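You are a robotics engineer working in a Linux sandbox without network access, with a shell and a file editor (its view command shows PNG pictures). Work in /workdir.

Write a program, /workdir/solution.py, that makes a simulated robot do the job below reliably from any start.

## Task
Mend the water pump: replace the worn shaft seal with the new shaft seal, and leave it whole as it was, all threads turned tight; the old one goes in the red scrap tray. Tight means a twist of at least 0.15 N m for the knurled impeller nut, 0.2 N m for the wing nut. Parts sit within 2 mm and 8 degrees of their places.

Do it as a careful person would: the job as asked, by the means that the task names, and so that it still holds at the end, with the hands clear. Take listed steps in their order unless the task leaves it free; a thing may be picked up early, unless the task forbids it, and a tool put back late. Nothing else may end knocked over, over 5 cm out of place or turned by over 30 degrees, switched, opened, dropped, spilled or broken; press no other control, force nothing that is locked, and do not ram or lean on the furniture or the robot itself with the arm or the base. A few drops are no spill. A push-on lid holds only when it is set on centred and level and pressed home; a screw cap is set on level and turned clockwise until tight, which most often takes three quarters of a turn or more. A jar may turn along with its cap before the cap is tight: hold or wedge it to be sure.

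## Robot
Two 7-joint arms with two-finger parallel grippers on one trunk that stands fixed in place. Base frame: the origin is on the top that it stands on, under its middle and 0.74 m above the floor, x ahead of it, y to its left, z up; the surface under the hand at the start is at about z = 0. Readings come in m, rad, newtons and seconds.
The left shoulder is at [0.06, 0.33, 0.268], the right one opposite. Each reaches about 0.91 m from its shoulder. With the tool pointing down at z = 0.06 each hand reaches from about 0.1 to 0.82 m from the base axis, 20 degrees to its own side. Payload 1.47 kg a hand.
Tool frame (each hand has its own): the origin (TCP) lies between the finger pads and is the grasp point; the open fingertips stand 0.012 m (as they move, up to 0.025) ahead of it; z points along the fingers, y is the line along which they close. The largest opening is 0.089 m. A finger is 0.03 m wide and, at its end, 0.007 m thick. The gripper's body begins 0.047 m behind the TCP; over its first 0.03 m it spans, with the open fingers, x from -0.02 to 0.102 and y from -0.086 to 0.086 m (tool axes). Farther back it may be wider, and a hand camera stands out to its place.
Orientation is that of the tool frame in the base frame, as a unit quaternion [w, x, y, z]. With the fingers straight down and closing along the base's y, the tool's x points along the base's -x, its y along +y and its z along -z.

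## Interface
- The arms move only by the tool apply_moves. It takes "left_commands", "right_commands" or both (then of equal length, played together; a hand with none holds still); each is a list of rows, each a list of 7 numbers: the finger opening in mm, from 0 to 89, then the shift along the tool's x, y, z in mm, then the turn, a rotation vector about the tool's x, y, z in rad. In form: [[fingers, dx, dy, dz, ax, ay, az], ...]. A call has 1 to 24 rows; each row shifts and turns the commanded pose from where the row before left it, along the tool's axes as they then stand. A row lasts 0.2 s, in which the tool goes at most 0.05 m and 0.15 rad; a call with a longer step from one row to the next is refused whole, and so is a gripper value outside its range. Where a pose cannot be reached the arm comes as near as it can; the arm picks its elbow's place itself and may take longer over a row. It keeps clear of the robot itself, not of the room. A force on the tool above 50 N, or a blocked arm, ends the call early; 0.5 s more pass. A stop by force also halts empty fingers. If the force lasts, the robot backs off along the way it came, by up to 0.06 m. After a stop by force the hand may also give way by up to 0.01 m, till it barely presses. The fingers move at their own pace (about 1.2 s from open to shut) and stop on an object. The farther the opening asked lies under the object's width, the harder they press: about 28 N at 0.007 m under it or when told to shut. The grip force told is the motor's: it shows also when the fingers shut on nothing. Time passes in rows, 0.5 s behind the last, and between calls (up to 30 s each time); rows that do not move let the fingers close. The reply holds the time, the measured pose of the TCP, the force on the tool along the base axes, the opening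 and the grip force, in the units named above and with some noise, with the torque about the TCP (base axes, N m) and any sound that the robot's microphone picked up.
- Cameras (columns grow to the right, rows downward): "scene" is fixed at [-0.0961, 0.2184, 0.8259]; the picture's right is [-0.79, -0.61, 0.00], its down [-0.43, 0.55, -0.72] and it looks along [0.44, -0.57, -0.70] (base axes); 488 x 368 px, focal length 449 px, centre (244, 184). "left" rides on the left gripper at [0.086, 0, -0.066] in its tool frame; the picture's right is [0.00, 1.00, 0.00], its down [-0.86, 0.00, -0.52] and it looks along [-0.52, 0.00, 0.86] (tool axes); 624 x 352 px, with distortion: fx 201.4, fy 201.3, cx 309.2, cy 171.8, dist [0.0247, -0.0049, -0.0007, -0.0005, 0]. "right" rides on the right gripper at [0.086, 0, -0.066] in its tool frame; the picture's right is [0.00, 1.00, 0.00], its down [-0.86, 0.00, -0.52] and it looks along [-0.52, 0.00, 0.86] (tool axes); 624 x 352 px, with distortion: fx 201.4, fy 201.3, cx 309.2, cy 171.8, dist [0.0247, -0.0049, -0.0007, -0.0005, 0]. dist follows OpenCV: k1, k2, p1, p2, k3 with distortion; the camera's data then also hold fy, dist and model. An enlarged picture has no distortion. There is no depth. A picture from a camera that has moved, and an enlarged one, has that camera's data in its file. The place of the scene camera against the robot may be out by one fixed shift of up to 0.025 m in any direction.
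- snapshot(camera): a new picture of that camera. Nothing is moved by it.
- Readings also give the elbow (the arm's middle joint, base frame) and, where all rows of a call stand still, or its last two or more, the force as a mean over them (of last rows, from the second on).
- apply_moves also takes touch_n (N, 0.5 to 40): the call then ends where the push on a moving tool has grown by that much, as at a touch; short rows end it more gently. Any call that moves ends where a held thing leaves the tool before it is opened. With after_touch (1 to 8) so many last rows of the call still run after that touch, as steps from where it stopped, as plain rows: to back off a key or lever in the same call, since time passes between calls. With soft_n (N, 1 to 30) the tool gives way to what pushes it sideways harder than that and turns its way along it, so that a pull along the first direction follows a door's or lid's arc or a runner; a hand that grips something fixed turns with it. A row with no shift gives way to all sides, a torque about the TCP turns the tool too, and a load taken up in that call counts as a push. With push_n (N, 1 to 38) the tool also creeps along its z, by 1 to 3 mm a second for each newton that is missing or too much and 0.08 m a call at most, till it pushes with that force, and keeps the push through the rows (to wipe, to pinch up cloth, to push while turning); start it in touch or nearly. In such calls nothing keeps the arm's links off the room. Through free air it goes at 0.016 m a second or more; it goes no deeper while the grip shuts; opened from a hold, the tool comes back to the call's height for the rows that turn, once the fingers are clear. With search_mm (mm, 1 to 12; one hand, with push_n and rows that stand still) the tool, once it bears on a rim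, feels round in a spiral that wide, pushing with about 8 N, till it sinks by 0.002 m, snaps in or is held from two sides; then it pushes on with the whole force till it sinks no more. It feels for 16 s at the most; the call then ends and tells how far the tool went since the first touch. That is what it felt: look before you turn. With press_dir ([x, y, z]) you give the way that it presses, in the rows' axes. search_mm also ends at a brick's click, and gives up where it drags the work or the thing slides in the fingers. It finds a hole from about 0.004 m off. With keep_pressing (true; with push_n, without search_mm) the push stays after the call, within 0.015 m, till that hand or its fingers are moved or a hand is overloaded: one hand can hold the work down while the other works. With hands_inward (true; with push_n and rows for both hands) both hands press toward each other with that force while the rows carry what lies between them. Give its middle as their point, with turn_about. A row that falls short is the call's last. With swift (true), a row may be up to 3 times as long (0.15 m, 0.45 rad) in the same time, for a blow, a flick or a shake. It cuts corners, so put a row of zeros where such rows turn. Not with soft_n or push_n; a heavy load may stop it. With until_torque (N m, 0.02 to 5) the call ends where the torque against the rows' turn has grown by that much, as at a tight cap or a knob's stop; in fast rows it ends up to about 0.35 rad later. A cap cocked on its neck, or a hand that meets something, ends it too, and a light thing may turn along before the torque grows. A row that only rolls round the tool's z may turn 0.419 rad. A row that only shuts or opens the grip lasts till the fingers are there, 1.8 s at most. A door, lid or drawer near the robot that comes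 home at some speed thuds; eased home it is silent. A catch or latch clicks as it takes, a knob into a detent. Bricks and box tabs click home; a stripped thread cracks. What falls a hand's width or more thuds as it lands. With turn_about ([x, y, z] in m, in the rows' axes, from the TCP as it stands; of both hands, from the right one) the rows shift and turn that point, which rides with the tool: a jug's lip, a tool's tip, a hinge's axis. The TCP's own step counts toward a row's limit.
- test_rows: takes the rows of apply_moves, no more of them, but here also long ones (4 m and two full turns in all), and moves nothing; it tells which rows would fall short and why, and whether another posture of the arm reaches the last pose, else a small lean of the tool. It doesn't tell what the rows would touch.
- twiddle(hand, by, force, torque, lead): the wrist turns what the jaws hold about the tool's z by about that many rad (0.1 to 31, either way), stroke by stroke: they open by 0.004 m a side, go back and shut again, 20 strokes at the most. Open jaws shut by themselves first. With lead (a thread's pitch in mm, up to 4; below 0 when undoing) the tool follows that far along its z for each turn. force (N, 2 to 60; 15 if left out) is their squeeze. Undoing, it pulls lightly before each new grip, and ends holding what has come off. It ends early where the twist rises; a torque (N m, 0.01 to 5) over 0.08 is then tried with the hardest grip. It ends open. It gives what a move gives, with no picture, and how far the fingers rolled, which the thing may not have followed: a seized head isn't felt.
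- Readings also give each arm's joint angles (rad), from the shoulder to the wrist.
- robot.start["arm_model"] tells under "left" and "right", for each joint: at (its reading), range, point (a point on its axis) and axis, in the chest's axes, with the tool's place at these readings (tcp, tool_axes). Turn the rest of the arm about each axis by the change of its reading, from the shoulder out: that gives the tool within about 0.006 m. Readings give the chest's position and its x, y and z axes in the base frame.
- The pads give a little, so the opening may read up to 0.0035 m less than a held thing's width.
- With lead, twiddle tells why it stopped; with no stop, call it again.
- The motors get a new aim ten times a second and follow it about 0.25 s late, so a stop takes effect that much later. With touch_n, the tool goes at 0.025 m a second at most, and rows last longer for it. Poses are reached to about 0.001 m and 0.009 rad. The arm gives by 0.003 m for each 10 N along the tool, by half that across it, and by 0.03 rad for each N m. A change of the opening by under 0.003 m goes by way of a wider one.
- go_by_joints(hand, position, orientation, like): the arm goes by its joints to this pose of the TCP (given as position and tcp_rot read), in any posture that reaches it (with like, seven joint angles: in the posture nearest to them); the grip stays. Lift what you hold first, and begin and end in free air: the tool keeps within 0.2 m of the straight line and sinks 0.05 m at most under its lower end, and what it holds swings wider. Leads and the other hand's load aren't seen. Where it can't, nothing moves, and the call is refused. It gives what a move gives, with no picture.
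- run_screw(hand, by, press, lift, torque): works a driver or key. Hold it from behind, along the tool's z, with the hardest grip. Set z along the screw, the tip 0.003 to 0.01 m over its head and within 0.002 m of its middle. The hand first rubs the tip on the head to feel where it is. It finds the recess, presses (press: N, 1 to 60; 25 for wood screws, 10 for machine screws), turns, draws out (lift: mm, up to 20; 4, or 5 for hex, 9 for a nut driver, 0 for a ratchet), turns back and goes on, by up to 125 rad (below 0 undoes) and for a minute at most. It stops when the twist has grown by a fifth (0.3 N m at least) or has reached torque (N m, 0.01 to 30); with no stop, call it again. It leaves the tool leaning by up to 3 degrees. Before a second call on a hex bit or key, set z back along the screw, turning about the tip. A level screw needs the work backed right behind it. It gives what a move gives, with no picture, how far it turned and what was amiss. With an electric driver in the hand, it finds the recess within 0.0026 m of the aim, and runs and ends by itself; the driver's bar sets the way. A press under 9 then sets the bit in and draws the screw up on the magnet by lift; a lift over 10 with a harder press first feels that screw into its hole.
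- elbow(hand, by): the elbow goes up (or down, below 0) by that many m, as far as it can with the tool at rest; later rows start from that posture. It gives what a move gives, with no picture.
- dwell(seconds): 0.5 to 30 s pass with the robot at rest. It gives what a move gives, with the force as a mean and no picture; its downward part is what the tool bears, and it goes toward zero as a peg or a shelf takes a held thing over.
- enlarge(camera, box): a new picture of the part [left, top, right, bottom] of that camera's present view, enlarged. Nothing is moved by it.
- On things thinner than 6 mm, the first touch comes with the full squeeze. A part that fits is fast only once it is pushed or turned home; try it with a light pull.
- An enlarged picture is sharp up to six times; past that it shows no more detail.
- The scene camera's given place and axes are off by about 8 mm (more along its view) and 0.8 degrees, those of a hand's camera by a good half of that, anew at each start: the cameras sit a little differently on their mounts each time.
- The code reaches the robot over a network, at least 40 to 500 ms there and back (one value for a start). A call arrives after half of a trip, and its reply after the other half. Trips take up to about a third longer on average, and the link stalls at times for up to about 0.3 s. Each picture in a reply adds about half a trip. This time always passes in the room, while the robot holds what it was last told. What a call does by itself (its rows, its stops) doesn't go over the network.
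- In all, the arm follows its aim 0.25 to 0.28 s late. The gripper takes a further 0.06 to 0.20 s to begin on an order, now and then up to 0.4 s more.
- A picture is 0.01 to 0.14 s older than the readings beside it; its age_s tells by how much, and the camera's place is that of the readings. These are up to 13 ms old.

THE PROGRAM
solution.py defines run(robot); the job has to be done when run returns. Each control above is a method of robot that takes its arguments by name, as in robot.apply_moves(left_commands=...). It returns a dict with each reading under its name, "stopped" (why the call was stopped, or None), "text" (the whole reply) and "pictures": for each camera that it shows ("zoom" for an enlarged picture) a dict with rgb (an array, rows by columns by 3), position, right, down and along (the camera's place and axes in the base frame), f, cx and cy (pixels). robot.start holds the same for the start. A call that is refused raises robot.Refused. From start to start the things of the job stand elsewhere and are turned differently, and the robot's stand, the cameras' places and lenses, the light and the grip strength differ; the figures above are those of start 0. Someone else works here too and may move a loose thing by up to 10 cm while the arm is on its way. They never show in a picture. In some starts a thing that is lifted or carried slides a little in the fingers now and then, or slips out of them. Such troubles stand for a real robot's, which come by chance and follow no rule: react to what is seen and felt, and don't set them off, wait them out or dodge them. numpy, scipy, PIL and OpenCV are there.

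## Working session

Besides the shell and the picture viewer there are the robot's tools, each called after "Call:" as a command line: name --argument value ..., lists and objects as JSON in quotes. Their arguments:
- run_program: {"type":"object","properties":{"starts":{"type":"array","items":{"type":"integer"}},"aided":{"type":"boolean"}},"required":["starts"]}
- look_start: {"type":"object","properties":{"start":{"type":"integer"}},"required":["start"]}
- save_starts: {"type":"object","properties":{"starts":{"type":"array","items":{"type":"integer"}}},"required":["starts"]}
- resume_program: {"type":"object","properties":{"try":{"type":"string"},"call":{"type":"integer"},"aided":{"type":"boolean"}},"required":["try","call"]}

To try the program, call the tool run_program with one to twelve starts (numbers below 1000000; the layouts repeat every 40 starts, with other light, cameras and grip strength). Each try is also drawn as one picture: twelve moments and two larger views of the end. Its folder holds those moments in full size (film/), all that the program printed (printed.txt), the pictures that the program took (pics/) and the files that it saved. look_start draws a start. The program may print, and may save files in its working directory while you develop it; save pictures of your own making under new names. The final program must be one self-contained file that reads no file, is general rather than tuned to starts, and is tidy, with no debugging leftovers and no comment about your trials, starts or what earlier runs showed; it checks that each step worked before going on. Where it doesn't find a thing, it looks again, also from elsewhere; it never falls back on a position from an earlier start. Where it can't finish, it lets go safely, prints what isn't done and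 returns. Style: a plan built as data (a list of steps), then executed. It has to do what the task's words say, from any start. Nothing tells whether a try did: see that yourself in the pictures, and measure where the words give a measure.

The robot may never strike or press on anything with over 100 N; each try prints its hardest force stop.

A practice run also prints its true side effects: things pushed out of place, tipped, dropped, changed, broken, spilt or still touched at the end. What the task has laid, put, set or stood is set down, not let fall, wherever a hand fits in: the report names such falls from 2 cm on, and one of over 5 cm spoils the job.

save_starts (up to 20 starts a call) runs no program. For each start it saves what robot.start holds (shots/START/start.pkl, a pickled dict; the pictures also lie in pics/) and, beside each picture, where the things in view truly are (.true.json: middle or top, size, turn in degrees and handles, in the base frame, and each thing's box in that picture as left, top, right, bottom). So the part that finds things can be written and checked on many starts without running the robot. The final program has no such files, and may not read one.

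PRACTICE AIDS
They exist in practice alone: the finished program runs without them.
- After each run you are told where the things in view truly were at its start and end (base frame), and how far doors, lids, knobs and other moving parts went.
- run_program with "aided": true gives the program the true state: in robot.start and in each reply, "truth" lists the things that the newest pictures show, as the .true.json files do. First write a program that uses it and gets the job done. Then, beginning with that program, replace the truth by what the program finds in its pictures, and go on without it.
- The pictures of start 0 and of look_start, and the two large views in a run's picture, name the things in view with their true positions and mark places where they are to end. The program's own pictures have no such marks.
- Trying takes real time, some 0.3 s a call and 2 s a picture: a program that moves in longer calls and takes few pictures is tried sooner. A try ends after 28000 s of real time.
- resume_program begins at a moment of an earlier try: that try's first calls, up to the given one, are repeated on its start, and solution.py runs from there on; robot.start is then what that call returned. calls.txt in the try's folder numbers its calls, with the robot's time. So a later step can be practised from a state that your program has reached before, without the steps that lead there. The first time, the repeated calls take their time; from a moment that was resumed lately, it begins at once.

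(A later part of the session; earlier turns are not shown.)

Call:
run_program --starts '[0,4,6,13,15,17,22,27,31,34,36,38]' --aided true

```text
start 0: the program ran to its end; ended at 945 s after 515 calls; force stops 0; side effects: none; picture: runs/021_start0/film.png
truly, at the start (base frame, m): new shaft seal middle [0.199, -0.372, 0.006], turned 88.0 degrees; brass impeller middle [0.253, -0.12, 0.096], turned -90.0 degrees; pump cover middle [0.253, -0.12, 0.116], turned -90.0 degrees; knurled impeller nut middle [0.253, -0.12, 0.11], turned -90.0 degrees; wing nut middle [0.253, -0.058, 0.12], turned -90.0 degrees; wing nut middle [0.253, -0.182, 0.12], turned -90.0 degrees; red scrap tray top [0.328, -0.32, 0.004], turned -90.0 degrees; leaflet middle [0.552, -0.036, 0.133], turned -78.0 degrees; water pump body middle [0.258, -0.12, 0.06], turned -90.0 degrees; creased slot liner middle [0.337, -0.542, 0.039], turned -90.0 degrees; creased slot liner middle [0.291, -0.542, 0.039], turned -90.0 degrees; creased slot liner middle [0.337, -0.598, 0.039], turned -90.0 degrees; creased slot liner middle [0.245, -0.542, 0.039], turned -90.0 degrees; creased slot liner middle [0.291, -0.598, 0.039], turned -90.0 degrees; scrap tray middle [0.328, -0.32, 0.016], turned -90.0 degrees; creased slot liner middle [0.245, -0.598, 0.039], turned -90.0 degrees
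truly, at the end (base frame, m): brass impeller middle [0.253, -0.12, 0.096], turned -90.0 degrees; pump cover middle [0.253, -0.12, 0.116], turned -90.0 degrees; knurled impeller nut middle [0.253, -0.12, 0.11], turned 107.0 degrees; wing nut middle [0.253, -0.058, 0.12], turned -97.0 degrees; wing nut middle [0.253, -0.182, 0.12], turned 53.0 degrees; worn shaft seal middle [0.33, -0.316, 0.01], turned -90.0 degrees; red scrap tray top [0.328, -0.32, 0.004], turned -90.0 degrees; water pump body middle [0.257, -0.12, 0.06], turned -90.0 degrees; seal card middle [0.213, -0.29, 0.002], turned -90.0 degrees; scrap tray middle [0.328, -0.32, 0.016], turned -90.0 degrees; ventilator frame middle [0.293, 0.52, 0.033], turned -90.0 degrees; leaflet middle [0.552, -0.036, 0.133], turned -78.0 degrees; small wound stator middle [0.233, 0.365, 0.019], turned -90.0 degrees; creased slot liner middle [0.245, -0.542, 0.039], turned -90.0 degrees; three-eared end shield middle [0.347, 0.335, 0.014], turned -90.0 degrees; creased slot liner middle [0.291, -0.542, 0.039], turned -90.0 degrees
The new seal is in, the pump is closed and tight, and the worn seal lies in the red tray.

start 4: the program ran to its end; ended at 1040 s after 528 calls; force stops 0; side effects: none; picture: runs/021_start4/film.png
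truly, at the start (base frame, m): new shaft seal middle [0.205, -0.165, 0.006], turned 145.0 degrees; pump cover middle [0.203, -0.07, 0.116], turned -90.0 degrees; knurled impeller nut middle [0.203, -0.07, 0.11], turned -90.0 degrees; wing nut middle [0.203, -0.008, 0.12], turned -90.0 degrees; wing nut middle [0.203, -0.132, 0.12], turned -90.0 degrees; red scrap tray top [0.265, -0.259, 0.004], turned -103.0 degrees; leaflet middle [0.51, -0.16, 0.133], turned -97.0 degrees; creased slot liner middle [0.287, -0.492, 0.039], turned -90.0 degrees; creased slot liner middle [0.287, -0.548, 0.039], turned -90.0 degrees; creased slot liner middle [0.241, -0.492, 0.039], turned -90.0 degrees; water pump body middle [0.208, -0.07, 0.06], turned -90.0 degrees; leaflet middle [0.562, -0.705, 0.133], turned -90.0 degrees; liner rack middle [0.218, -0.52, 0.015], turned -90.0 degrees; scrap tray middle [0.265, -0.259, 0.016], turned -103.0 degrees
truly, at the end (base frame, m): brass impeller middle [0.203, -0.07, 0.096], turned -89.0 degrees; pump cover middle [0.203, -0.07, 0.116], turned -90.0 degrees; knurled impeller nut middle [0.203, -0.07, 0.11], turned 107.0 degrees; wing nut middle [0.203, -0.008, 0.12], turned -90.0 degrees; wing nut middle [0.203, -0.132, 0.12], turned -95.0 degrees; worn shaft seal middle [0.271, -0.259, 0.01], turned -103.0 degrees; red scrap tray top [0.265, -0.259, 0.004], turned -103.0 degrees; water pump body middle [0.207, -0.07, 0.06], turned -90.0 degrees; seal card middle [0.163, -0.24, 0.002], turned -90.0 degrees; scrap tray middle [0.265, -0.259, 0.016], turned -103.0 degrees; leaflet middle [0.51, -0.16, 0.133], turned -97.0 degrees; leaflet middle [0.577, 0.57, 0.133], turned -90.0 degrees; creased slot liner middle [0.195, -0.492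, 0.039], turned -90.0 degrees; creased slot liner middle [0.241, -0.492, 0.039], turned -90.0 degrees; creased slot liner middle [0.149, -0.492, 0.039], turned -90.0 degrees; creased slot liner middle [0.287, -0.492, 0.039], turned -90.0 degrees
Trouble: a pose is out of reach.
The new seal is in, the pump is closed and tight, and the worn seal lies in the red tray.

start 6: the program ran to its end; ended at 935 s after 495 calls; force stops 0; side effects: none; picture: runs/021_start6/film.png
truly, at the start (base frame, m): new shaft seal middle [0.159, -0.563, 0.006], turned -175.0 degrees; brass impeller middle [0.253, -0.32, 0.096], turned -90.0 degrees; pump cover middle [0.253, -0.32, 0.116], turned -90.0 degrees; knurled impeller nut middle [0.253, -0.32, 0.11], turned -90.0 degrees; wing nut middle [0.253, -0.258, 0.12], turned -90.0 degrees; wing nut middle [0.253, -0.382, 0.12], turned -90.0 degrees; red scrap tray top [0.328, -0.52, 0.004], turned -90.0 degrees; water pump body middle [0.258, -0.32, 0.06], turned -90.0 degrees; leaflet middle [0.561, -0.236, 0.133], turned -101.0 degrees; scrap tray middle [0.328, -0.52, 0.016], turned -90.0 degrees; seal card middle [0.213, -0.49, 0.002], turned -90.0 degrees; three-eared end shield middle [0.347, 0.135, 0.014], turned -90.0 degrees; fuse cover middle [0.238, 0.075, 0.015], turned -90.0 degrees
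truly, at the end (base frame, m): pump cover middle [0.253, -0.32, 0.116], turned -90.0 degrees; knurled impeller nut middle [0.253, -0.32, 0.11], turned 104.0 degrees; wing nut middle [0.253, -0.258, 0.12], turned 29.0 degrees; wing nut middle [0.253, -0.382, 0.12], turned 1.0 degrees; worn shaft seal middle [0.331, -0.524, 0.01], turned -90.0 degrees; red scrap tray top [0.328, -0.52, 0.004], turned -90.0 degrees; water pump body middle [0.257, -0.32, 0.06], turned -90.0 degrees; seal card middle [0.213, -0.49, 0.002], turned -90.0 degrees; scrap tray middle [0.328, -0.52, 0.016], turned -90.0 degrees; leaflet middle [0.561, -0.236, 0.133], turned -101.0 degrees; creased slot liner middle [0.245, -0.742, 0.039], turned -90.0 degrees; creased slot liner middle [0.291, -0.742, 0.039], turned -90.0 degrees; creased slot liner middle [0.199, -0.742, 0.039], turned -90.0 degrees; ventilator frame middle [0.293, 0.32, 0.033], turned -90.0 degrees; creased slot liner middle [0.337, -0.742, 0.039], turned -90.0 degrees
The new seal is in, the pump is closed and tight, and the worn seal lies in the red tray.

start 13: the program ran to its end; ended at 646 s after 310 calls; force stops 0; side effects: none; picture: runs/021_start13/film.png
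truly, at the start (base frame, m): new shaft seal middle [0.158, -0.249, 0.006], turned 39.0 degrees; brass impeller middle [0.253, -0.12, 0.096], turned -90.0 degrees; pump cover middle [0.253, -0.12, 0.116], turned -90.0 degrees; knurled impeller nut middle [0.253, -0.12, 0.11], turned -90.0 degrees; wing nut middle [0.253, -0.058, 0.12], turned -90.0 degrees; wing nut middle [0.253, -0.182, 0.12], turned -90.0 degrees; red scrap tray top [0.226, -0.382, 0.004], turned -13.0 degrees; creased slot liner middle [0.337, -0.542, 0.039], turned -90.0 degrees; creased slot liner middle [0.291, -0.542, 0.039], turned -90.0 degrees; creased slot liner middle [0.245, -0.542, 0.039], turned -90.0 degrees; water pump body middle [0.258, -0.12, 0.06], turned -90.0 degrees; creased slot liner middle [0.199, -0.542, 0.039], turned -90.0 degrees; creased slot liner middle [0.337, -0.598, 0.039], turned -90.0 degrees; creased slot liner middle [0.291, -0.598, 0.039], turned -90.0 degrees; creased slot liner middle [0.245, -0.598, 0.039], turned -90.0 degrees; scrap tray middle [0.226, -0.382, 0.016], turned -13.0 degrees
truly, at the end (base frame, m): new shaft seal middle [0.158, -0.249, 0.006], turned 39.0 degrees; brass impeller middle [0.39, 0.1, 0.008], turned -37.0 degrees; pump cover middle [0.197, 0.101, 0.02], turned -18.0 degrees; knurled impeller nut middle [0.161, -0.009, 0.006], turned 10.0 degrees; wing nut middle [0.326, -0.276, 0.01], turned 152.0 degrees; wing nut middle [0.319, 0.028, 0.01], turned 14.0 degrees; worn shaft seal middle [0.088, -0.102, 0.006], turned -7.0 degrees; red scrap tray top [0.226, -0.382, 0.004], turned -13.0 degrees; water pump body middle [0.257, -0.12, 0.06], turned -90.0 degrees; seal card middle [0.213, -0.29, 0.002], turned -90.0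 degrees; scrap tray middle [0.226, -0.382, 0.016], turned -13.0 degrees; fuse cover middle [0.238, 0.275, 0.015], turned -90.0 degrees; ventilator frame middle [0.293, 0.52, 0.033], turned -90.0 degrees; small wound stator middle [0.233, 0.365, 0.019], turned -90.0 degrees; three-eared end shield middle [0.347, 0.335, 0.014], turned -90.0 degrees
Trouble: there is no room for the hand in the tray.
Trouble: there is no room for the hand in the tray.
Trouble: there is no room for the hand in the tray.
Trouble: there is no room for the hand in the tray.
Not done: put the worn seal in the red tray; fit the new seal; fit the impeller; screw the knurled nut on tight; fit the cover; screw the first wing nut on tight; screw the second wing nut on tight; take the hand clear.

start 15: the program ran to its end; ended at 779 s after 426 calls; force stops 0; side effects: none; picture: runs/021_start15/film.png
truly, at the start (base frame, m): new shaft seal middle [0.17, -0.315, 0.006], turned 81.0 degrees; brass impeller middle [0.253, -0.12, 0.096], turned -90.0 degrees; pump cover middle [0.253, -0.12, 0.116], turned -90.0 degrees; knurled impeller nut middle [0.253, -0.12, 0.11], turned -90.0 degrees; wing nut middle [0.253, -0.058, 0.12], turned -90.0 degrees; wing nut middle [0.253, -0.182, 0.12], turned -90.0 degrees; red scrap tray top [0.328, -0.32, 0.004], turned -90.0 degrees; creased slot liner middle [0.337, -0.542, 0.039], turned -90.0 degrees; creased slot liner middle [0.291, -0.542, 0.039], turned -90.0 degrees; creased slot liner middle [0.245, -0.542, 0.039], turned -90.0 degrees; creased slot liner middle [0.337, -0.598, 0.039], turned -90.0 degrees; creased slot liner middle [0.291, -0.598, 0.039], turned -90.0 degrees; creased slot liner middle [0.199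, -0.542, 0.039], turned -90.0 degrees; scrap tray middle [0.328, -0.32, 0.016], turned -90.0 degrees; creased slot liner middle [0.245, -0.598, 0.039], turned -90.0 degrees; water pump body middle [0.258, -0.12, 0.06], turned -90.0 degrees
truly, at the end (base frame, m): new shaft seal middle [0.253, -0.12, 0.082], turned 86.0 degrees; brass impeller middle [0.253, -0.12, 0.096], turned -90.0 degrees; pump cover middle [0.253, -0.12, 0.116], turned -90.0 degrees; knurled impeller nut middle [0.253, -0.12, 0.11], turned 105.0 degrees; wing nut middle [0.215, 0.097, 0.007], turned -58.0 degrees; wing nut middle [0.161, 0.024, 0.01], turned 34.0 degrees; worn shaft seal middle [0.33, -0.317, 0.01], turned -95.0 degrees; red scrap tray top [0.328, -0.32, 0.004], turned -90.0 degrees; water pump body middle [0.257, -0.12, 0.06], turned -90.0 degrees; seal card middle [0.213, -0.29, 0.002], turned -90.0 degrees; scrap tray middle [0.328, -0.32, 0.016], turned -90.0 degrees; leaflet middle [0.551, 0.0, 0.133], turned -91.0 degrees; ventilator frame middle [0.293, 0.52, 0.033], turned -90.0 degrees; small wound stator middle [0.233, 0.365, 0.019], turned -90.0 degrees; three-eared end shield middle [0.347, 0.335, 0.014], turned -90.0 degrees
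Trouble: stopped in row 8 (right hand): the held thing left the tool; the commanded pose is now the measured one.
Trouble: the new seal does not go on.
Trouble: there is no room to take the first wing nut.
Trouble: there is no room to take the first wing nut.
Trouble: there is no room to take the first wing nut.
Trouble: there is no room to take the first wing nut.
Not done: screw the first wing nut on tight; screw the second wing nut on tight; take the hand clear.

start 17: the program ran to its end; ended at 996 s after 545 calls; force stops 0; side effects: none; picture: runs/021_start17/film.png
truly, at the start (base frame, m): new shaft seal middle [0.186, -0.076, 0.006], turned -122.0 degrees; pump cover middle [0.253, -0.17, 0.116], turned -90.0 degrees; knurled impeller nut middle [0.253, -0.17, 0.11], turned -90.0 degrees; wing nut middle [0.253, -0.108, 0.12], turned -90.0 degrees; wing nut middle [0.253, -0.232, 0.12], turned -90.0 degrees; red scrap tray top [0.299, -0.359, 0.004], turned 101.0 degrees; creased slot liner middle [0.337, -0.592, 0.039], turned -90.0 degrees; creased slot liner middle [0.291, -0.592, 0.039], turned -90.0 degrees; creased slot liner middle [0.337, -0.648, 0.039], turned -90.0 degrees; creased slot liner middle [0.245, -0.592, 0.039], turned -90.0 degrees; creased slot liner middle [0.291, -0.648, 0.039], turned -90.0 degrees; creased slot liner middle [0.245, -0.648, 0.039], turned -90.0 degrees; creased slot liner middle [0.199, -0.592, 0.039], turned -90.0 degrees; water pump body middle [0.258, -0.17, 0.06], turned -90.0 degrees; liner rack middle [0.268, -0.62, 0.015], turned -90.0 degrees; leaflet middle [0.539, -0.248, 0.133], turned -86.0 degrees
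truly, at the end (base frame, m): pump cover middle [0.253, -0.17, 0.116], turned -90.0 degrees; knurled impeller nut middle [0.253, -0.17, 0.11], turned 105.0 degrees; wing nut middle [0.253, -0.108, 0.12], turned -101.0 degrees; wing nut middle [0.253, -0.232, 0.12], turned 57.0 degrees; worn shaft seal middle [0.299, -0.358, 0.01], turned -79.0 degrees; red scrap tray top [0.299, -0.359, 0.004], turned 101.0 degrees; water pump body middle [0.258, -0.17, 0.06], turned -90.0 degrees; scrap tray middle [0.299, -0.359, 0.016], turned 101.0 degrees; seal card middle [0.213, -0.34, 0.002], turned -90.0 degrees; leaflet middle [0.539, -0.248, 0.133], turned -86.0 degrees; ventilator frame middle [0.293, 0.47, 0.033], turned -90.0 degrees; creased slot liner middle [0.245, -0.592, 0.039], turned -90.0 degrees; creased slot liner middle [0.291, -0.592, 0.039], turned -90.0 degrees; creased slot liner middle [0.199, -0.592, 0.039], turned -90.0 degrees; small wound stator middle [0.233, 0.315, 0.019], turned -90.0 degrees; creased slot liner middle [0.337, -0.592, 0.039], turned -90.0 degrees
Trouble: stopped in row 1 (right hand): the held thing left the tool; the commanded pose is now the measured one.
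Trouble: the cover sticks.
Trouble: the cover sticks.
Trouble: the cover is not seen to sit in its place.
The new seal is in, the pump is closed and tight, and the worn seal lies in the red tray.

start 22: the program ran to its end; ended at 1001 s after 518 calls; force stops 0; side effects: none; picture: runs/021_start22/film.png
truly, at the start (base frame, m): new shaft seal middle [0.197, -0.231, 0.006], turned 137.0 degrees; pump cover middle [0.203, -0.12, 0.116], turned -90.0 degrees; knurled impeller nut middle [0.203, -0.12, 0.11], turned -90.0 degrees; wing nut middle [0.203, -0.058, 0.12], turned -90.0 degrees; wing nut middle [0.203, -0.182, 0.12], turned -90.0 degrees; red scrap tray top [0.25, -0.326, 0.004], turned 87.0 degrees; leaflet middle [0.475, -0.174, 0.133], turned -93.0 degrees; creased slot liner middle [0.287, -0.542, 0.039], turned -90.0 degrees; creased slot liner middle [0.241, -0.542, 0.039], turned -90.0 degrees; water pump body middle [0.208, -0.12, 0.06], turned -90.0 degrees; creased slot liner middle [0.287, -0.598, 0.039], turned -90.0 degrees; creased slot liner middle [0.241, -0.598, 0.039], turned -90.0 degrees; creased slot liner middle [0.195, -0.542, 0.039], turned -90.0 degrees; creased slot liner middle [0.195, -0.598, 0.039], turned -90.0 degrees; liner rack middle [0.218, -0.57, 0.015], turned -90.0 degrees; scrap tray middle [0.25, -0.326, 0.016], turned 87.0 degrees
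truly, at the end (base frame, m): brass impeller middle [0.203, -0.12, 0.096], turned -90.0 degrees; pump cover middle [0.203, -0.12, 0.116], turned -90.0 degrees; knurled impeller nut middle [0.203, -0.12, 0.11], turned 108.0 degrees; wing nut middle [0.203, -0.058, 0.12], turned -90.0 degrees; wing nut middle [0.203, -0.182, 0.12], turned -104.0 degrees; worn shaft seal middle [0.253, -0.326, 0.01], turned -93.0 degrees; red scrap tray top [0.25, -0.326, 0.004], turned 87.0 degrees; water pump body middle [0.207, -0.12, 0.06], turned -90.0 degrees; seal card middle [0.163, -0.29, 0.002], turned -90.0 degrees; scrap tray middle [0.25, -0.326, 0.016], turned 87.0 degrees; leaflet middle [0.475, -0.174, 0.133], turned -93.0 degrees; leaflet middle [0.576, 0.52, 0.133], turned -90.0 degrees; three-eared end shield middle [0.297, 0.335, 0.014], turned -90.0 degrees; creased slot liner middle [0.195, -0.542, 0.039], turned -90.0 degrees; creased slot liner middle [0.241, -0.542, 0.039], turned -90.0 degrees; creased slot liner middle [0.149, -0.542, 0.039], turned -90.0 degrees
Trouble: the fingers did not get the new seal.
The new seal is in, the pump is closed and tight, and the worn seal lies in the red tray.

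start 27: the program ran to its end; ended at 1046 s after 581 calls; force stops 0; side effects: none; picture: runs/021_start27/film.png
truly, at the start (base frame, m): new shaft seal middle [0.231, 0.018, 0.006], turned -101.0 degrees; brass impeller middle [0.203, -0.07, 0.096], turned -90.0 degrees; pump cover middle [0.203, -0.07, 0.116], turned -90.0 degrees; knurled impeller nut middle [0.203, -0.07, 0.11], turned -90.0 degrees; wing nut middle [0.203, -0.008, 0.12], turned -90.0 degrees; wing nut middle [0.203, -0.132, 0.12], turned -90.0 degrees; red scrap tray top [0.27, -0.231, 0.004], turned 68.0 degrees; scrap tray middle [0.27, -0.231, 0.016], turned 68.0 degrees; creased slot liner middle [0.287, -0.492, 0.039], turned -90.0 degrees; leaflet middle [0.504, -0.007, 0.133], turned -104.0 degrees; creased slot liner middle [0.241, -0.492, 0.039], turned -90.0 degrees; seal card middle [0.163, -0.24, 0.002], turned -90.0 degrees; water pump body middle [0.208, -0.07, 0.06], turned -90.0 degrees; creased slot liner middle [0.195, -0.492, 0.039], turned -90.0 degrees; creased slot liner middle [0.287, -0.548, 0.039], turned -90.0 degrees; creased slot liner middle [0.241, -0.548, 0.039], turned -90.0 degrees
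truly, at the end (base frame, m): new shaft seal middle [0.203, -0.07, 0.082], turned -65.0 degrees; brass impeller middle [0.203, -0.069, 0.096], turned -84.0 degrees; pump cover middle [0.203, -0.07, 0.116], turned -90.0 degrees; knurled impeller nut middle [0.203, -0.07, 0.11], turned 154.0 degrees; wing nut middle [0.203, -0.008, 0.12], turned -101.0 degrees; wing nut middle [0.203, -0.132, 0.12], turned -96.0 degrees; worn shaft seal middle [0.273, -0.231, 0.01], turned -111.0 degrees; red scrap tray top [0.27, -0.231, 0.004], turned 68.0 degrees; water pump body middle [0.207, -0.07, 0.06], turned -90.0 degrees; scrap tray middle [0.27, -0.231, 0.016], turned 68.0 degrees; seal card middle [0.163, -0.24, 0.002], turned -90.0 degrees; leaflet middle [0.504, -0.007, 0.133], turned -104.0 degrees; three-eared end shield middle [0.297, 0.385, 0.014], turned -90.0 degrees; leaflet middle [0.576, 0.57, 0.133], turned -90.0 degrees; small wound stator middle [0.183, 0.415, 0.019], turned -90.0 degrees; ventilator frame middle [0.243, 0.57, 0.033], turned -90.0 degrees
Trouble: stopped in row 1 (right hand): the held thing left the tool; the commanded pose is now the measured one.
Trouble: the knurled nut has left the fingers.
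The new seal is in, the pump is closed and tight, and the worn seal lies in the red tray.

start 31: the program ran to its end; ended at 963 s after 545 calls; force stops 0; side effects: none; picture: runs/021_start31/film.png
truly, at the start (base frame, m): new shaft seal middle [0.171, -0.472, 0.006], turned 3.0 degrees; pump cover middle [0.253, -0.22, 0.116], turned -90.0 degrees; knurled impeller nut middle [0.253, -0.22, 0.11], turned -90.0 degrees; wing nut middle [0.253, -0.158, 0.12], turned -90.0 degrees; wing nut middle [0.253, -0.282, 0.12], turned -90.0 degrees; red scrap tray top [0.328, -0.42, 0.004], turned -90.0 degrees; leaflet middle [0.527, -0.122, 0.133], turned -86.0 degrees; water pump body middle [0.258, -0.22, 0.06], turned -90.0 degrees; scrap tray middle [0.328, -0.42, 0.016], turned -90.0 degrees; seal card middle [0.213, -0.39, 0.002], turned -90.0 degrees; creased slot liner middle [0.291, -0.642, 0.039], turned -90.0 degrees; creased slot liner middle [0.337, -0.642, 0.039], turned -90.0 degrees; creased slot liner middle [0.245, -0.642, 0.039], turned -90.0 degrees; creased slot liner middle [0.199, -0.642, 0.039], turned -90.0 degrees; fuse cover middle [0.238, 0.175, 0.015], turned -90.0 degrees; creased slot liner middle [0.291, -0.698, 0.039], turned -90.0 degrees
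truly, at the end (base frame, m): new shaft seal middle [0.253, -0.22, 0.082], turned -3.0 degrees; pump cover middle [0.253, -0.22, 0.116], turned -89.0 degrees; knurled impeller nut middle [0.253, -0.22, 0.11], turned 108.0 degrees; wing nut middle [0.253, -0.158, 0.12], turned -110.0 degrees; wing nut middle [0.253, -0.282, 0.12], turned 44.0 degrees; worn shaft seal middle [0.33, -0.422, 0.01], turned -91.0 degrees; red scrap tray top [0.328, -0.42, 0.004], turned -90.0 degrees; water pump body middle [0.258, -0.22, 0.06], turned -90.0 degrees; seal card middle [0.213, -0.39, 0.002], turned -90.0 degrees; scrap tray middle [0.328, -0.42, 0.016], turned -90.0 degrees; leaflet middle [0.527, -0.122, 0.133], turned -86.0 degrees; ventilator frame middle [0.293, 0.42, 0.033], turned -90.0 degrees; creased slot liner middle [0.245, -0.642, 0.039], turned -90.0 degrees; creased slot liner middle [0.291, -0.642, 0.039], turned -90.0 degrees; creased slot liner middle [0.199, -0.642, 0.039], turned -90.0 degrees; creased slot liner middle [0.337, -0.642, 0.039], turned -90.0 degrees
Trouble: the fingers did not get the new seal.
The new seal is in, the pump is closed and tight, and the worn seal lies in the red tray.

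start 34: the program ran to its end; ended at 1036 s after 515 calls; force stops 0; side effects: none; picture: runs/021_start34/film.png
truly, at the start (base frame, m): new shaft seal middle [0.115, -0.236, 0.006], turned -117.0 degrees; brass impeller middle [0.203, -0.07, 0.096], turned -90.0 degrees; pump cover middle [0.203, -0.07, 0.116], turned -90.0 degrees; knurled impeller nut middle [0.203, -0.07, 0.11], turned -90.0 degrees; wing nut middle [0.203, -0.008, 0.12], turned -90.0 degrees; wing nut middle [0.203, -0.132, 0.12], turned -90.0 degrees; red scrap tray top [0.278, -0.27, 0.004], turned -90.0 degrees; creased slot liner middle [0.287, -0.492, 0.039], turned -90.0 degrees; creased slot liner middle [0.287, -0.548, 0.039], turned -90.0 degrees; creased slot liner middle [0.241, -0.492, 0.039], turned -90.0 degrees; creased slot liner middle [0.241, -0.548, 0.039], turned -90.0 degrees; creased slot liner middle [0.195, -0.492, 0.039], turned -90.0 degrees; leaflet middle [0.516, -0.055, 0.133], turned -82.0 degrees; creased slot liner middle [0.195, -0.548, 0.039], turned -90.0 degrees; scrap tray middle [0.278, -0.27, 0.016], turned -90.0 degrees; water pump body middle [0.208, -0.07, 0.06], turned -90.0 degrees
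truly, at the end (base frame, m): brass impeller middle [0.203, -0.07, 0.096], turned -91.0 degrees; pump cover middle [0.203, -0.07, 0.116], turned -90.0 degrees; knurled impeller nut middle [0.203, -0.07, 0.11], turned 109.0 degrees; wing nut middle [0.203, -0.008, 0.12], turned -93.0 degrees; wing nut middle [0.203, -0.132, 0.12], turned 81.0 degrees; worn shaft seal middle [0.281, -0.266, 0.01], turned -89.0 degrees; red scrap tray top [0.278, -0.27, 0.004], turned -90.0 degrees; water pump body middle [0.207, -0.07, 0.06], turned -90.0 degrees; seal card middle [0.163, -0.24, 0.002], turned -90.0 degrees; scrap tray middle [0.278, -0.27, 0.016], turned -90.0 degrees; leaflet middle [0.516, -0.055, 0.133], turned -82.0 degrees; three-eared end shield middle [0.297, 0.385, 0.014], turned -90.0 degrees; small wound stator middle [0.183, 0.415, 0.019], turned -90.0 degrees; ventilator frame middle [0.243, 0.57, 0.033], turned -90.0 degrees; leaflet middle [0.577, 0.57, 0.133], turned -90.0 degrees; creased slot liner middle [0.195, -0.492, 0.039], turned -90.0 degrees
The new seal is in, the pump is closed and tight, and the worn seal lies in the red tray.

start 36: the program ran to its end; ended at 577 s after 312 calls; force stops 0; side effects: none; picture: runs/021_start36/film.png
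truly, at the start (base frame, m): new shaft seal middle [0.297, -0.1, 0.006], turned -80.0 degrees; brass impeller middle [0.203, -0.07, 0.096], turned -90.0 degrees; pump cover middle [0.203, -0.07, 0.116], turned -90.0 degrees; knurled impeller nut middle [0.203, -0.07, 0.11], turned -90.0 degrees; wing nut middle [0.203, -0.008, 0.12], turned -90.0 degrees; wing nut middle [0.203, -0.132, 0.12], turned -90.0 degrees; red scrap tray top [0.259, -0.211, 0.004], turned -93.0 degrees; leaflet middle [0.468, 0.037, 0.133], turned -85.0 degrees; creased slot liner middle [0.287, -0.492, 0.039], turned -90.0 degrees; water pump body middle [0.208, -0.07, 0.06], turned -90.0 degrees; scrap tray middle [0.259, -0.211, 0.016], turned -93.0 degrees; creased slot liner middle [0.241, -0.492, 0.039], turned -90.0 degrees; creased slot liner middle [0.195, -0.492, 0.039], turned -90.0 degrees; creased slot liner middle [0.287, -0.548, 0.039], turned -90.0 degrees; creased slot liner middle [0.241, -0.548, 0.039], turned -90.0 degrees; seal card middle [0.163, -0.24, 0.002], turned -90.0 degrees
truly, at the end (base frame, m): new shaft seal middle [0.203, -0.07, 0.082], turned -79.0 degrees; brass impeller middle [0.001, 0.16, 0.008], turned -50.0 degrees; pump cover middle [0.24, 0.168, 0.02], turned -20.0 degrees; knurled impeller nut middle [0.195, 0.068, 0.006], turned 10.0 degrees; wing nut middle [0.144, 0.069, 0.01], turned -142.0 degrees; wing nut middle [0.097, 0.136, 0.01], turned 46.0 degrees; water pump body middle [0.208, -0.07, 0.06], turned -90.0 degrees; fuse cover middle [0.188, 0.325, 0.015], turned -90.0 degrees; small wound stator middle [0.183, 0.415, 0.019], turned -90.0 degrees; three-eared end shield middle [0.297, 0.385, 0.014], turned -90.0 degrees;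 seal card middle [0.163, -0.24, 0.002], turned -90.0 degrees; scrap tray middle [0.259, -0.211, 0.016], turned -93.0 degrees; leaflet middle [0.468, 0.037, 0.133], turned -85.0 degrees; leaflet middle [0.576, 0.57, 0.133], turned -90.0 degrees
Trouble: a pose is out of reach.
Trouble: a pose is out of reach.
Trouble: a pose is out of reach.
Trouble: a pose is out of reach.
Trouble: a pose is out of reach.
Not done: fit the impeller; screw the knurled nut on tight; fit the cover; screw the first wing nut on tight; screw the second wing nut on tight; take the hand clear.

start 38: the program ran to its end; ended at 1118 s after 534 calls; force stops 0; side effects: none; picture: runs/021_start38/film.png
truly, at the start (base frame, m): new shaft seal middle [0.115, -0.081, 0.006], turned -62.0 degrees; brass impeller middle [0.203, -0.12, 0.096], turned -90.0 degrees; pump cover middle [0.203, -0.12, 0.116], turned -90.0 degrees; knurled impeller nut middle [0.203, -0.12, 0.11], turned -90.0 degrees; wing nut middle [0.203, -0.058, 0.12], turned -90.0 degrees; wing nut middle [0.203, -0.182, 0.12], turned -90.0 degrees; red scrap tray top [0.278, -0.32, 0.004], turned -90.0 degrees; creased slot liner middle [0.287, -0.542, 0.039], turned -90.0 degrees; creased slot liner middle [0.241, -0.542, 0.039], turned -90.0 degrees; creased slot liner middle [0.287, -0.598, 0.039], turned -90.0 degrees; creased slot liner middle [0.195, -0.542, 0.039], turned -90.0 degrees; creased slot liner middle [0.241, -0.598, 0.039], turned -90.0 degrees; leaflet middle [0.484, -0.128, 0.133], turned -97.0 degrees; creased slot liner middle [0.195, -0.598, 0.039], turned -90.0 degrees; scrap tray middle [0.278, -0.32, 0.016], turned -90.0 degrees; creased slot liner middle [0.149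, -0.542, 0.039], turned -90.0 degrees
truly, at the end (base frame, m): brass impeller middle [0.203, -0.12, 0.096], turned -98.0 degrees; pump cover middle [0.203, -0.12, 0.116], turned -90.0 degrees; knurled impeller nut middle [0.203, -0.12, 0.11], turned 150.0 degrees; wing nut middle [0.203, -0.058, 0.12], turned -90.0 degrees; wing nut middle [0.203, -0.182, 0.12], turned -104.0 degrees; worn shaft seal middle [0.267, -0.319, 0.01], turned -80.0 degrees; red scrap tray top [0.278, -0.32, 0.004], turned -90.0 degrees; water pump body middle [0.208, -0.12, 0.06], turned -90.0 degrees; seal card middle [0.163, -0.29, 0.002], turned -90.0 degrees; scrap tray middle [0.278, -0.32, 0.016], turned -90.0 degrees; leaflet middle [0.484, -0.128, 0.133], turned -97.0 degrees; leaflet middle [0.576, 0.52, 0.133], turned -90.0 degrees; ventilator frame middle [0.243, 0.52, 0.033], turned -90.0 degrees; three-eared end shield middle [0.297, 0.335, 0.014], turned -90.0 degrees; small wound stator middle [0.183, 0.365, 0.019], turned -90.0 degrees; creased slot liner middle [0.195, -0.542, 0.039], turned -90.0 degrees
Trouble: the knurled nut has left the fingers.
The new seal is in, the pump is closed and tight, and the worn seal lies in the red tray.
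```

```bash
cd /workdir; ls; ls runs | tail -30; wc -l src/*
```

```text
build.sh
dev
mont.py
pics
runs
shots
solution.py
src
start0
summ.py
015_start3
016_start3
017_start3
018_start3
019_start0
019_start13
019_start15
019_start17
019_start22
019_start27
019_start31
019_start34
019_start36
019_start38
019_start4
019_start6
020_start15
020_start3
021_start0
021_start13
021_start15
021_start17
021_start22
021_start27
021_start31
021_start34
021_start36
021_start38
021_start4
021_start6
   39 src/a_head.py
  198 src/b_vision.py
  268 src/c_things.py
  166 src/d_arm.py
  134 src/e_bench.py
  505 src/f_job.py
   46 src/g_plan.py
 1356 total
```

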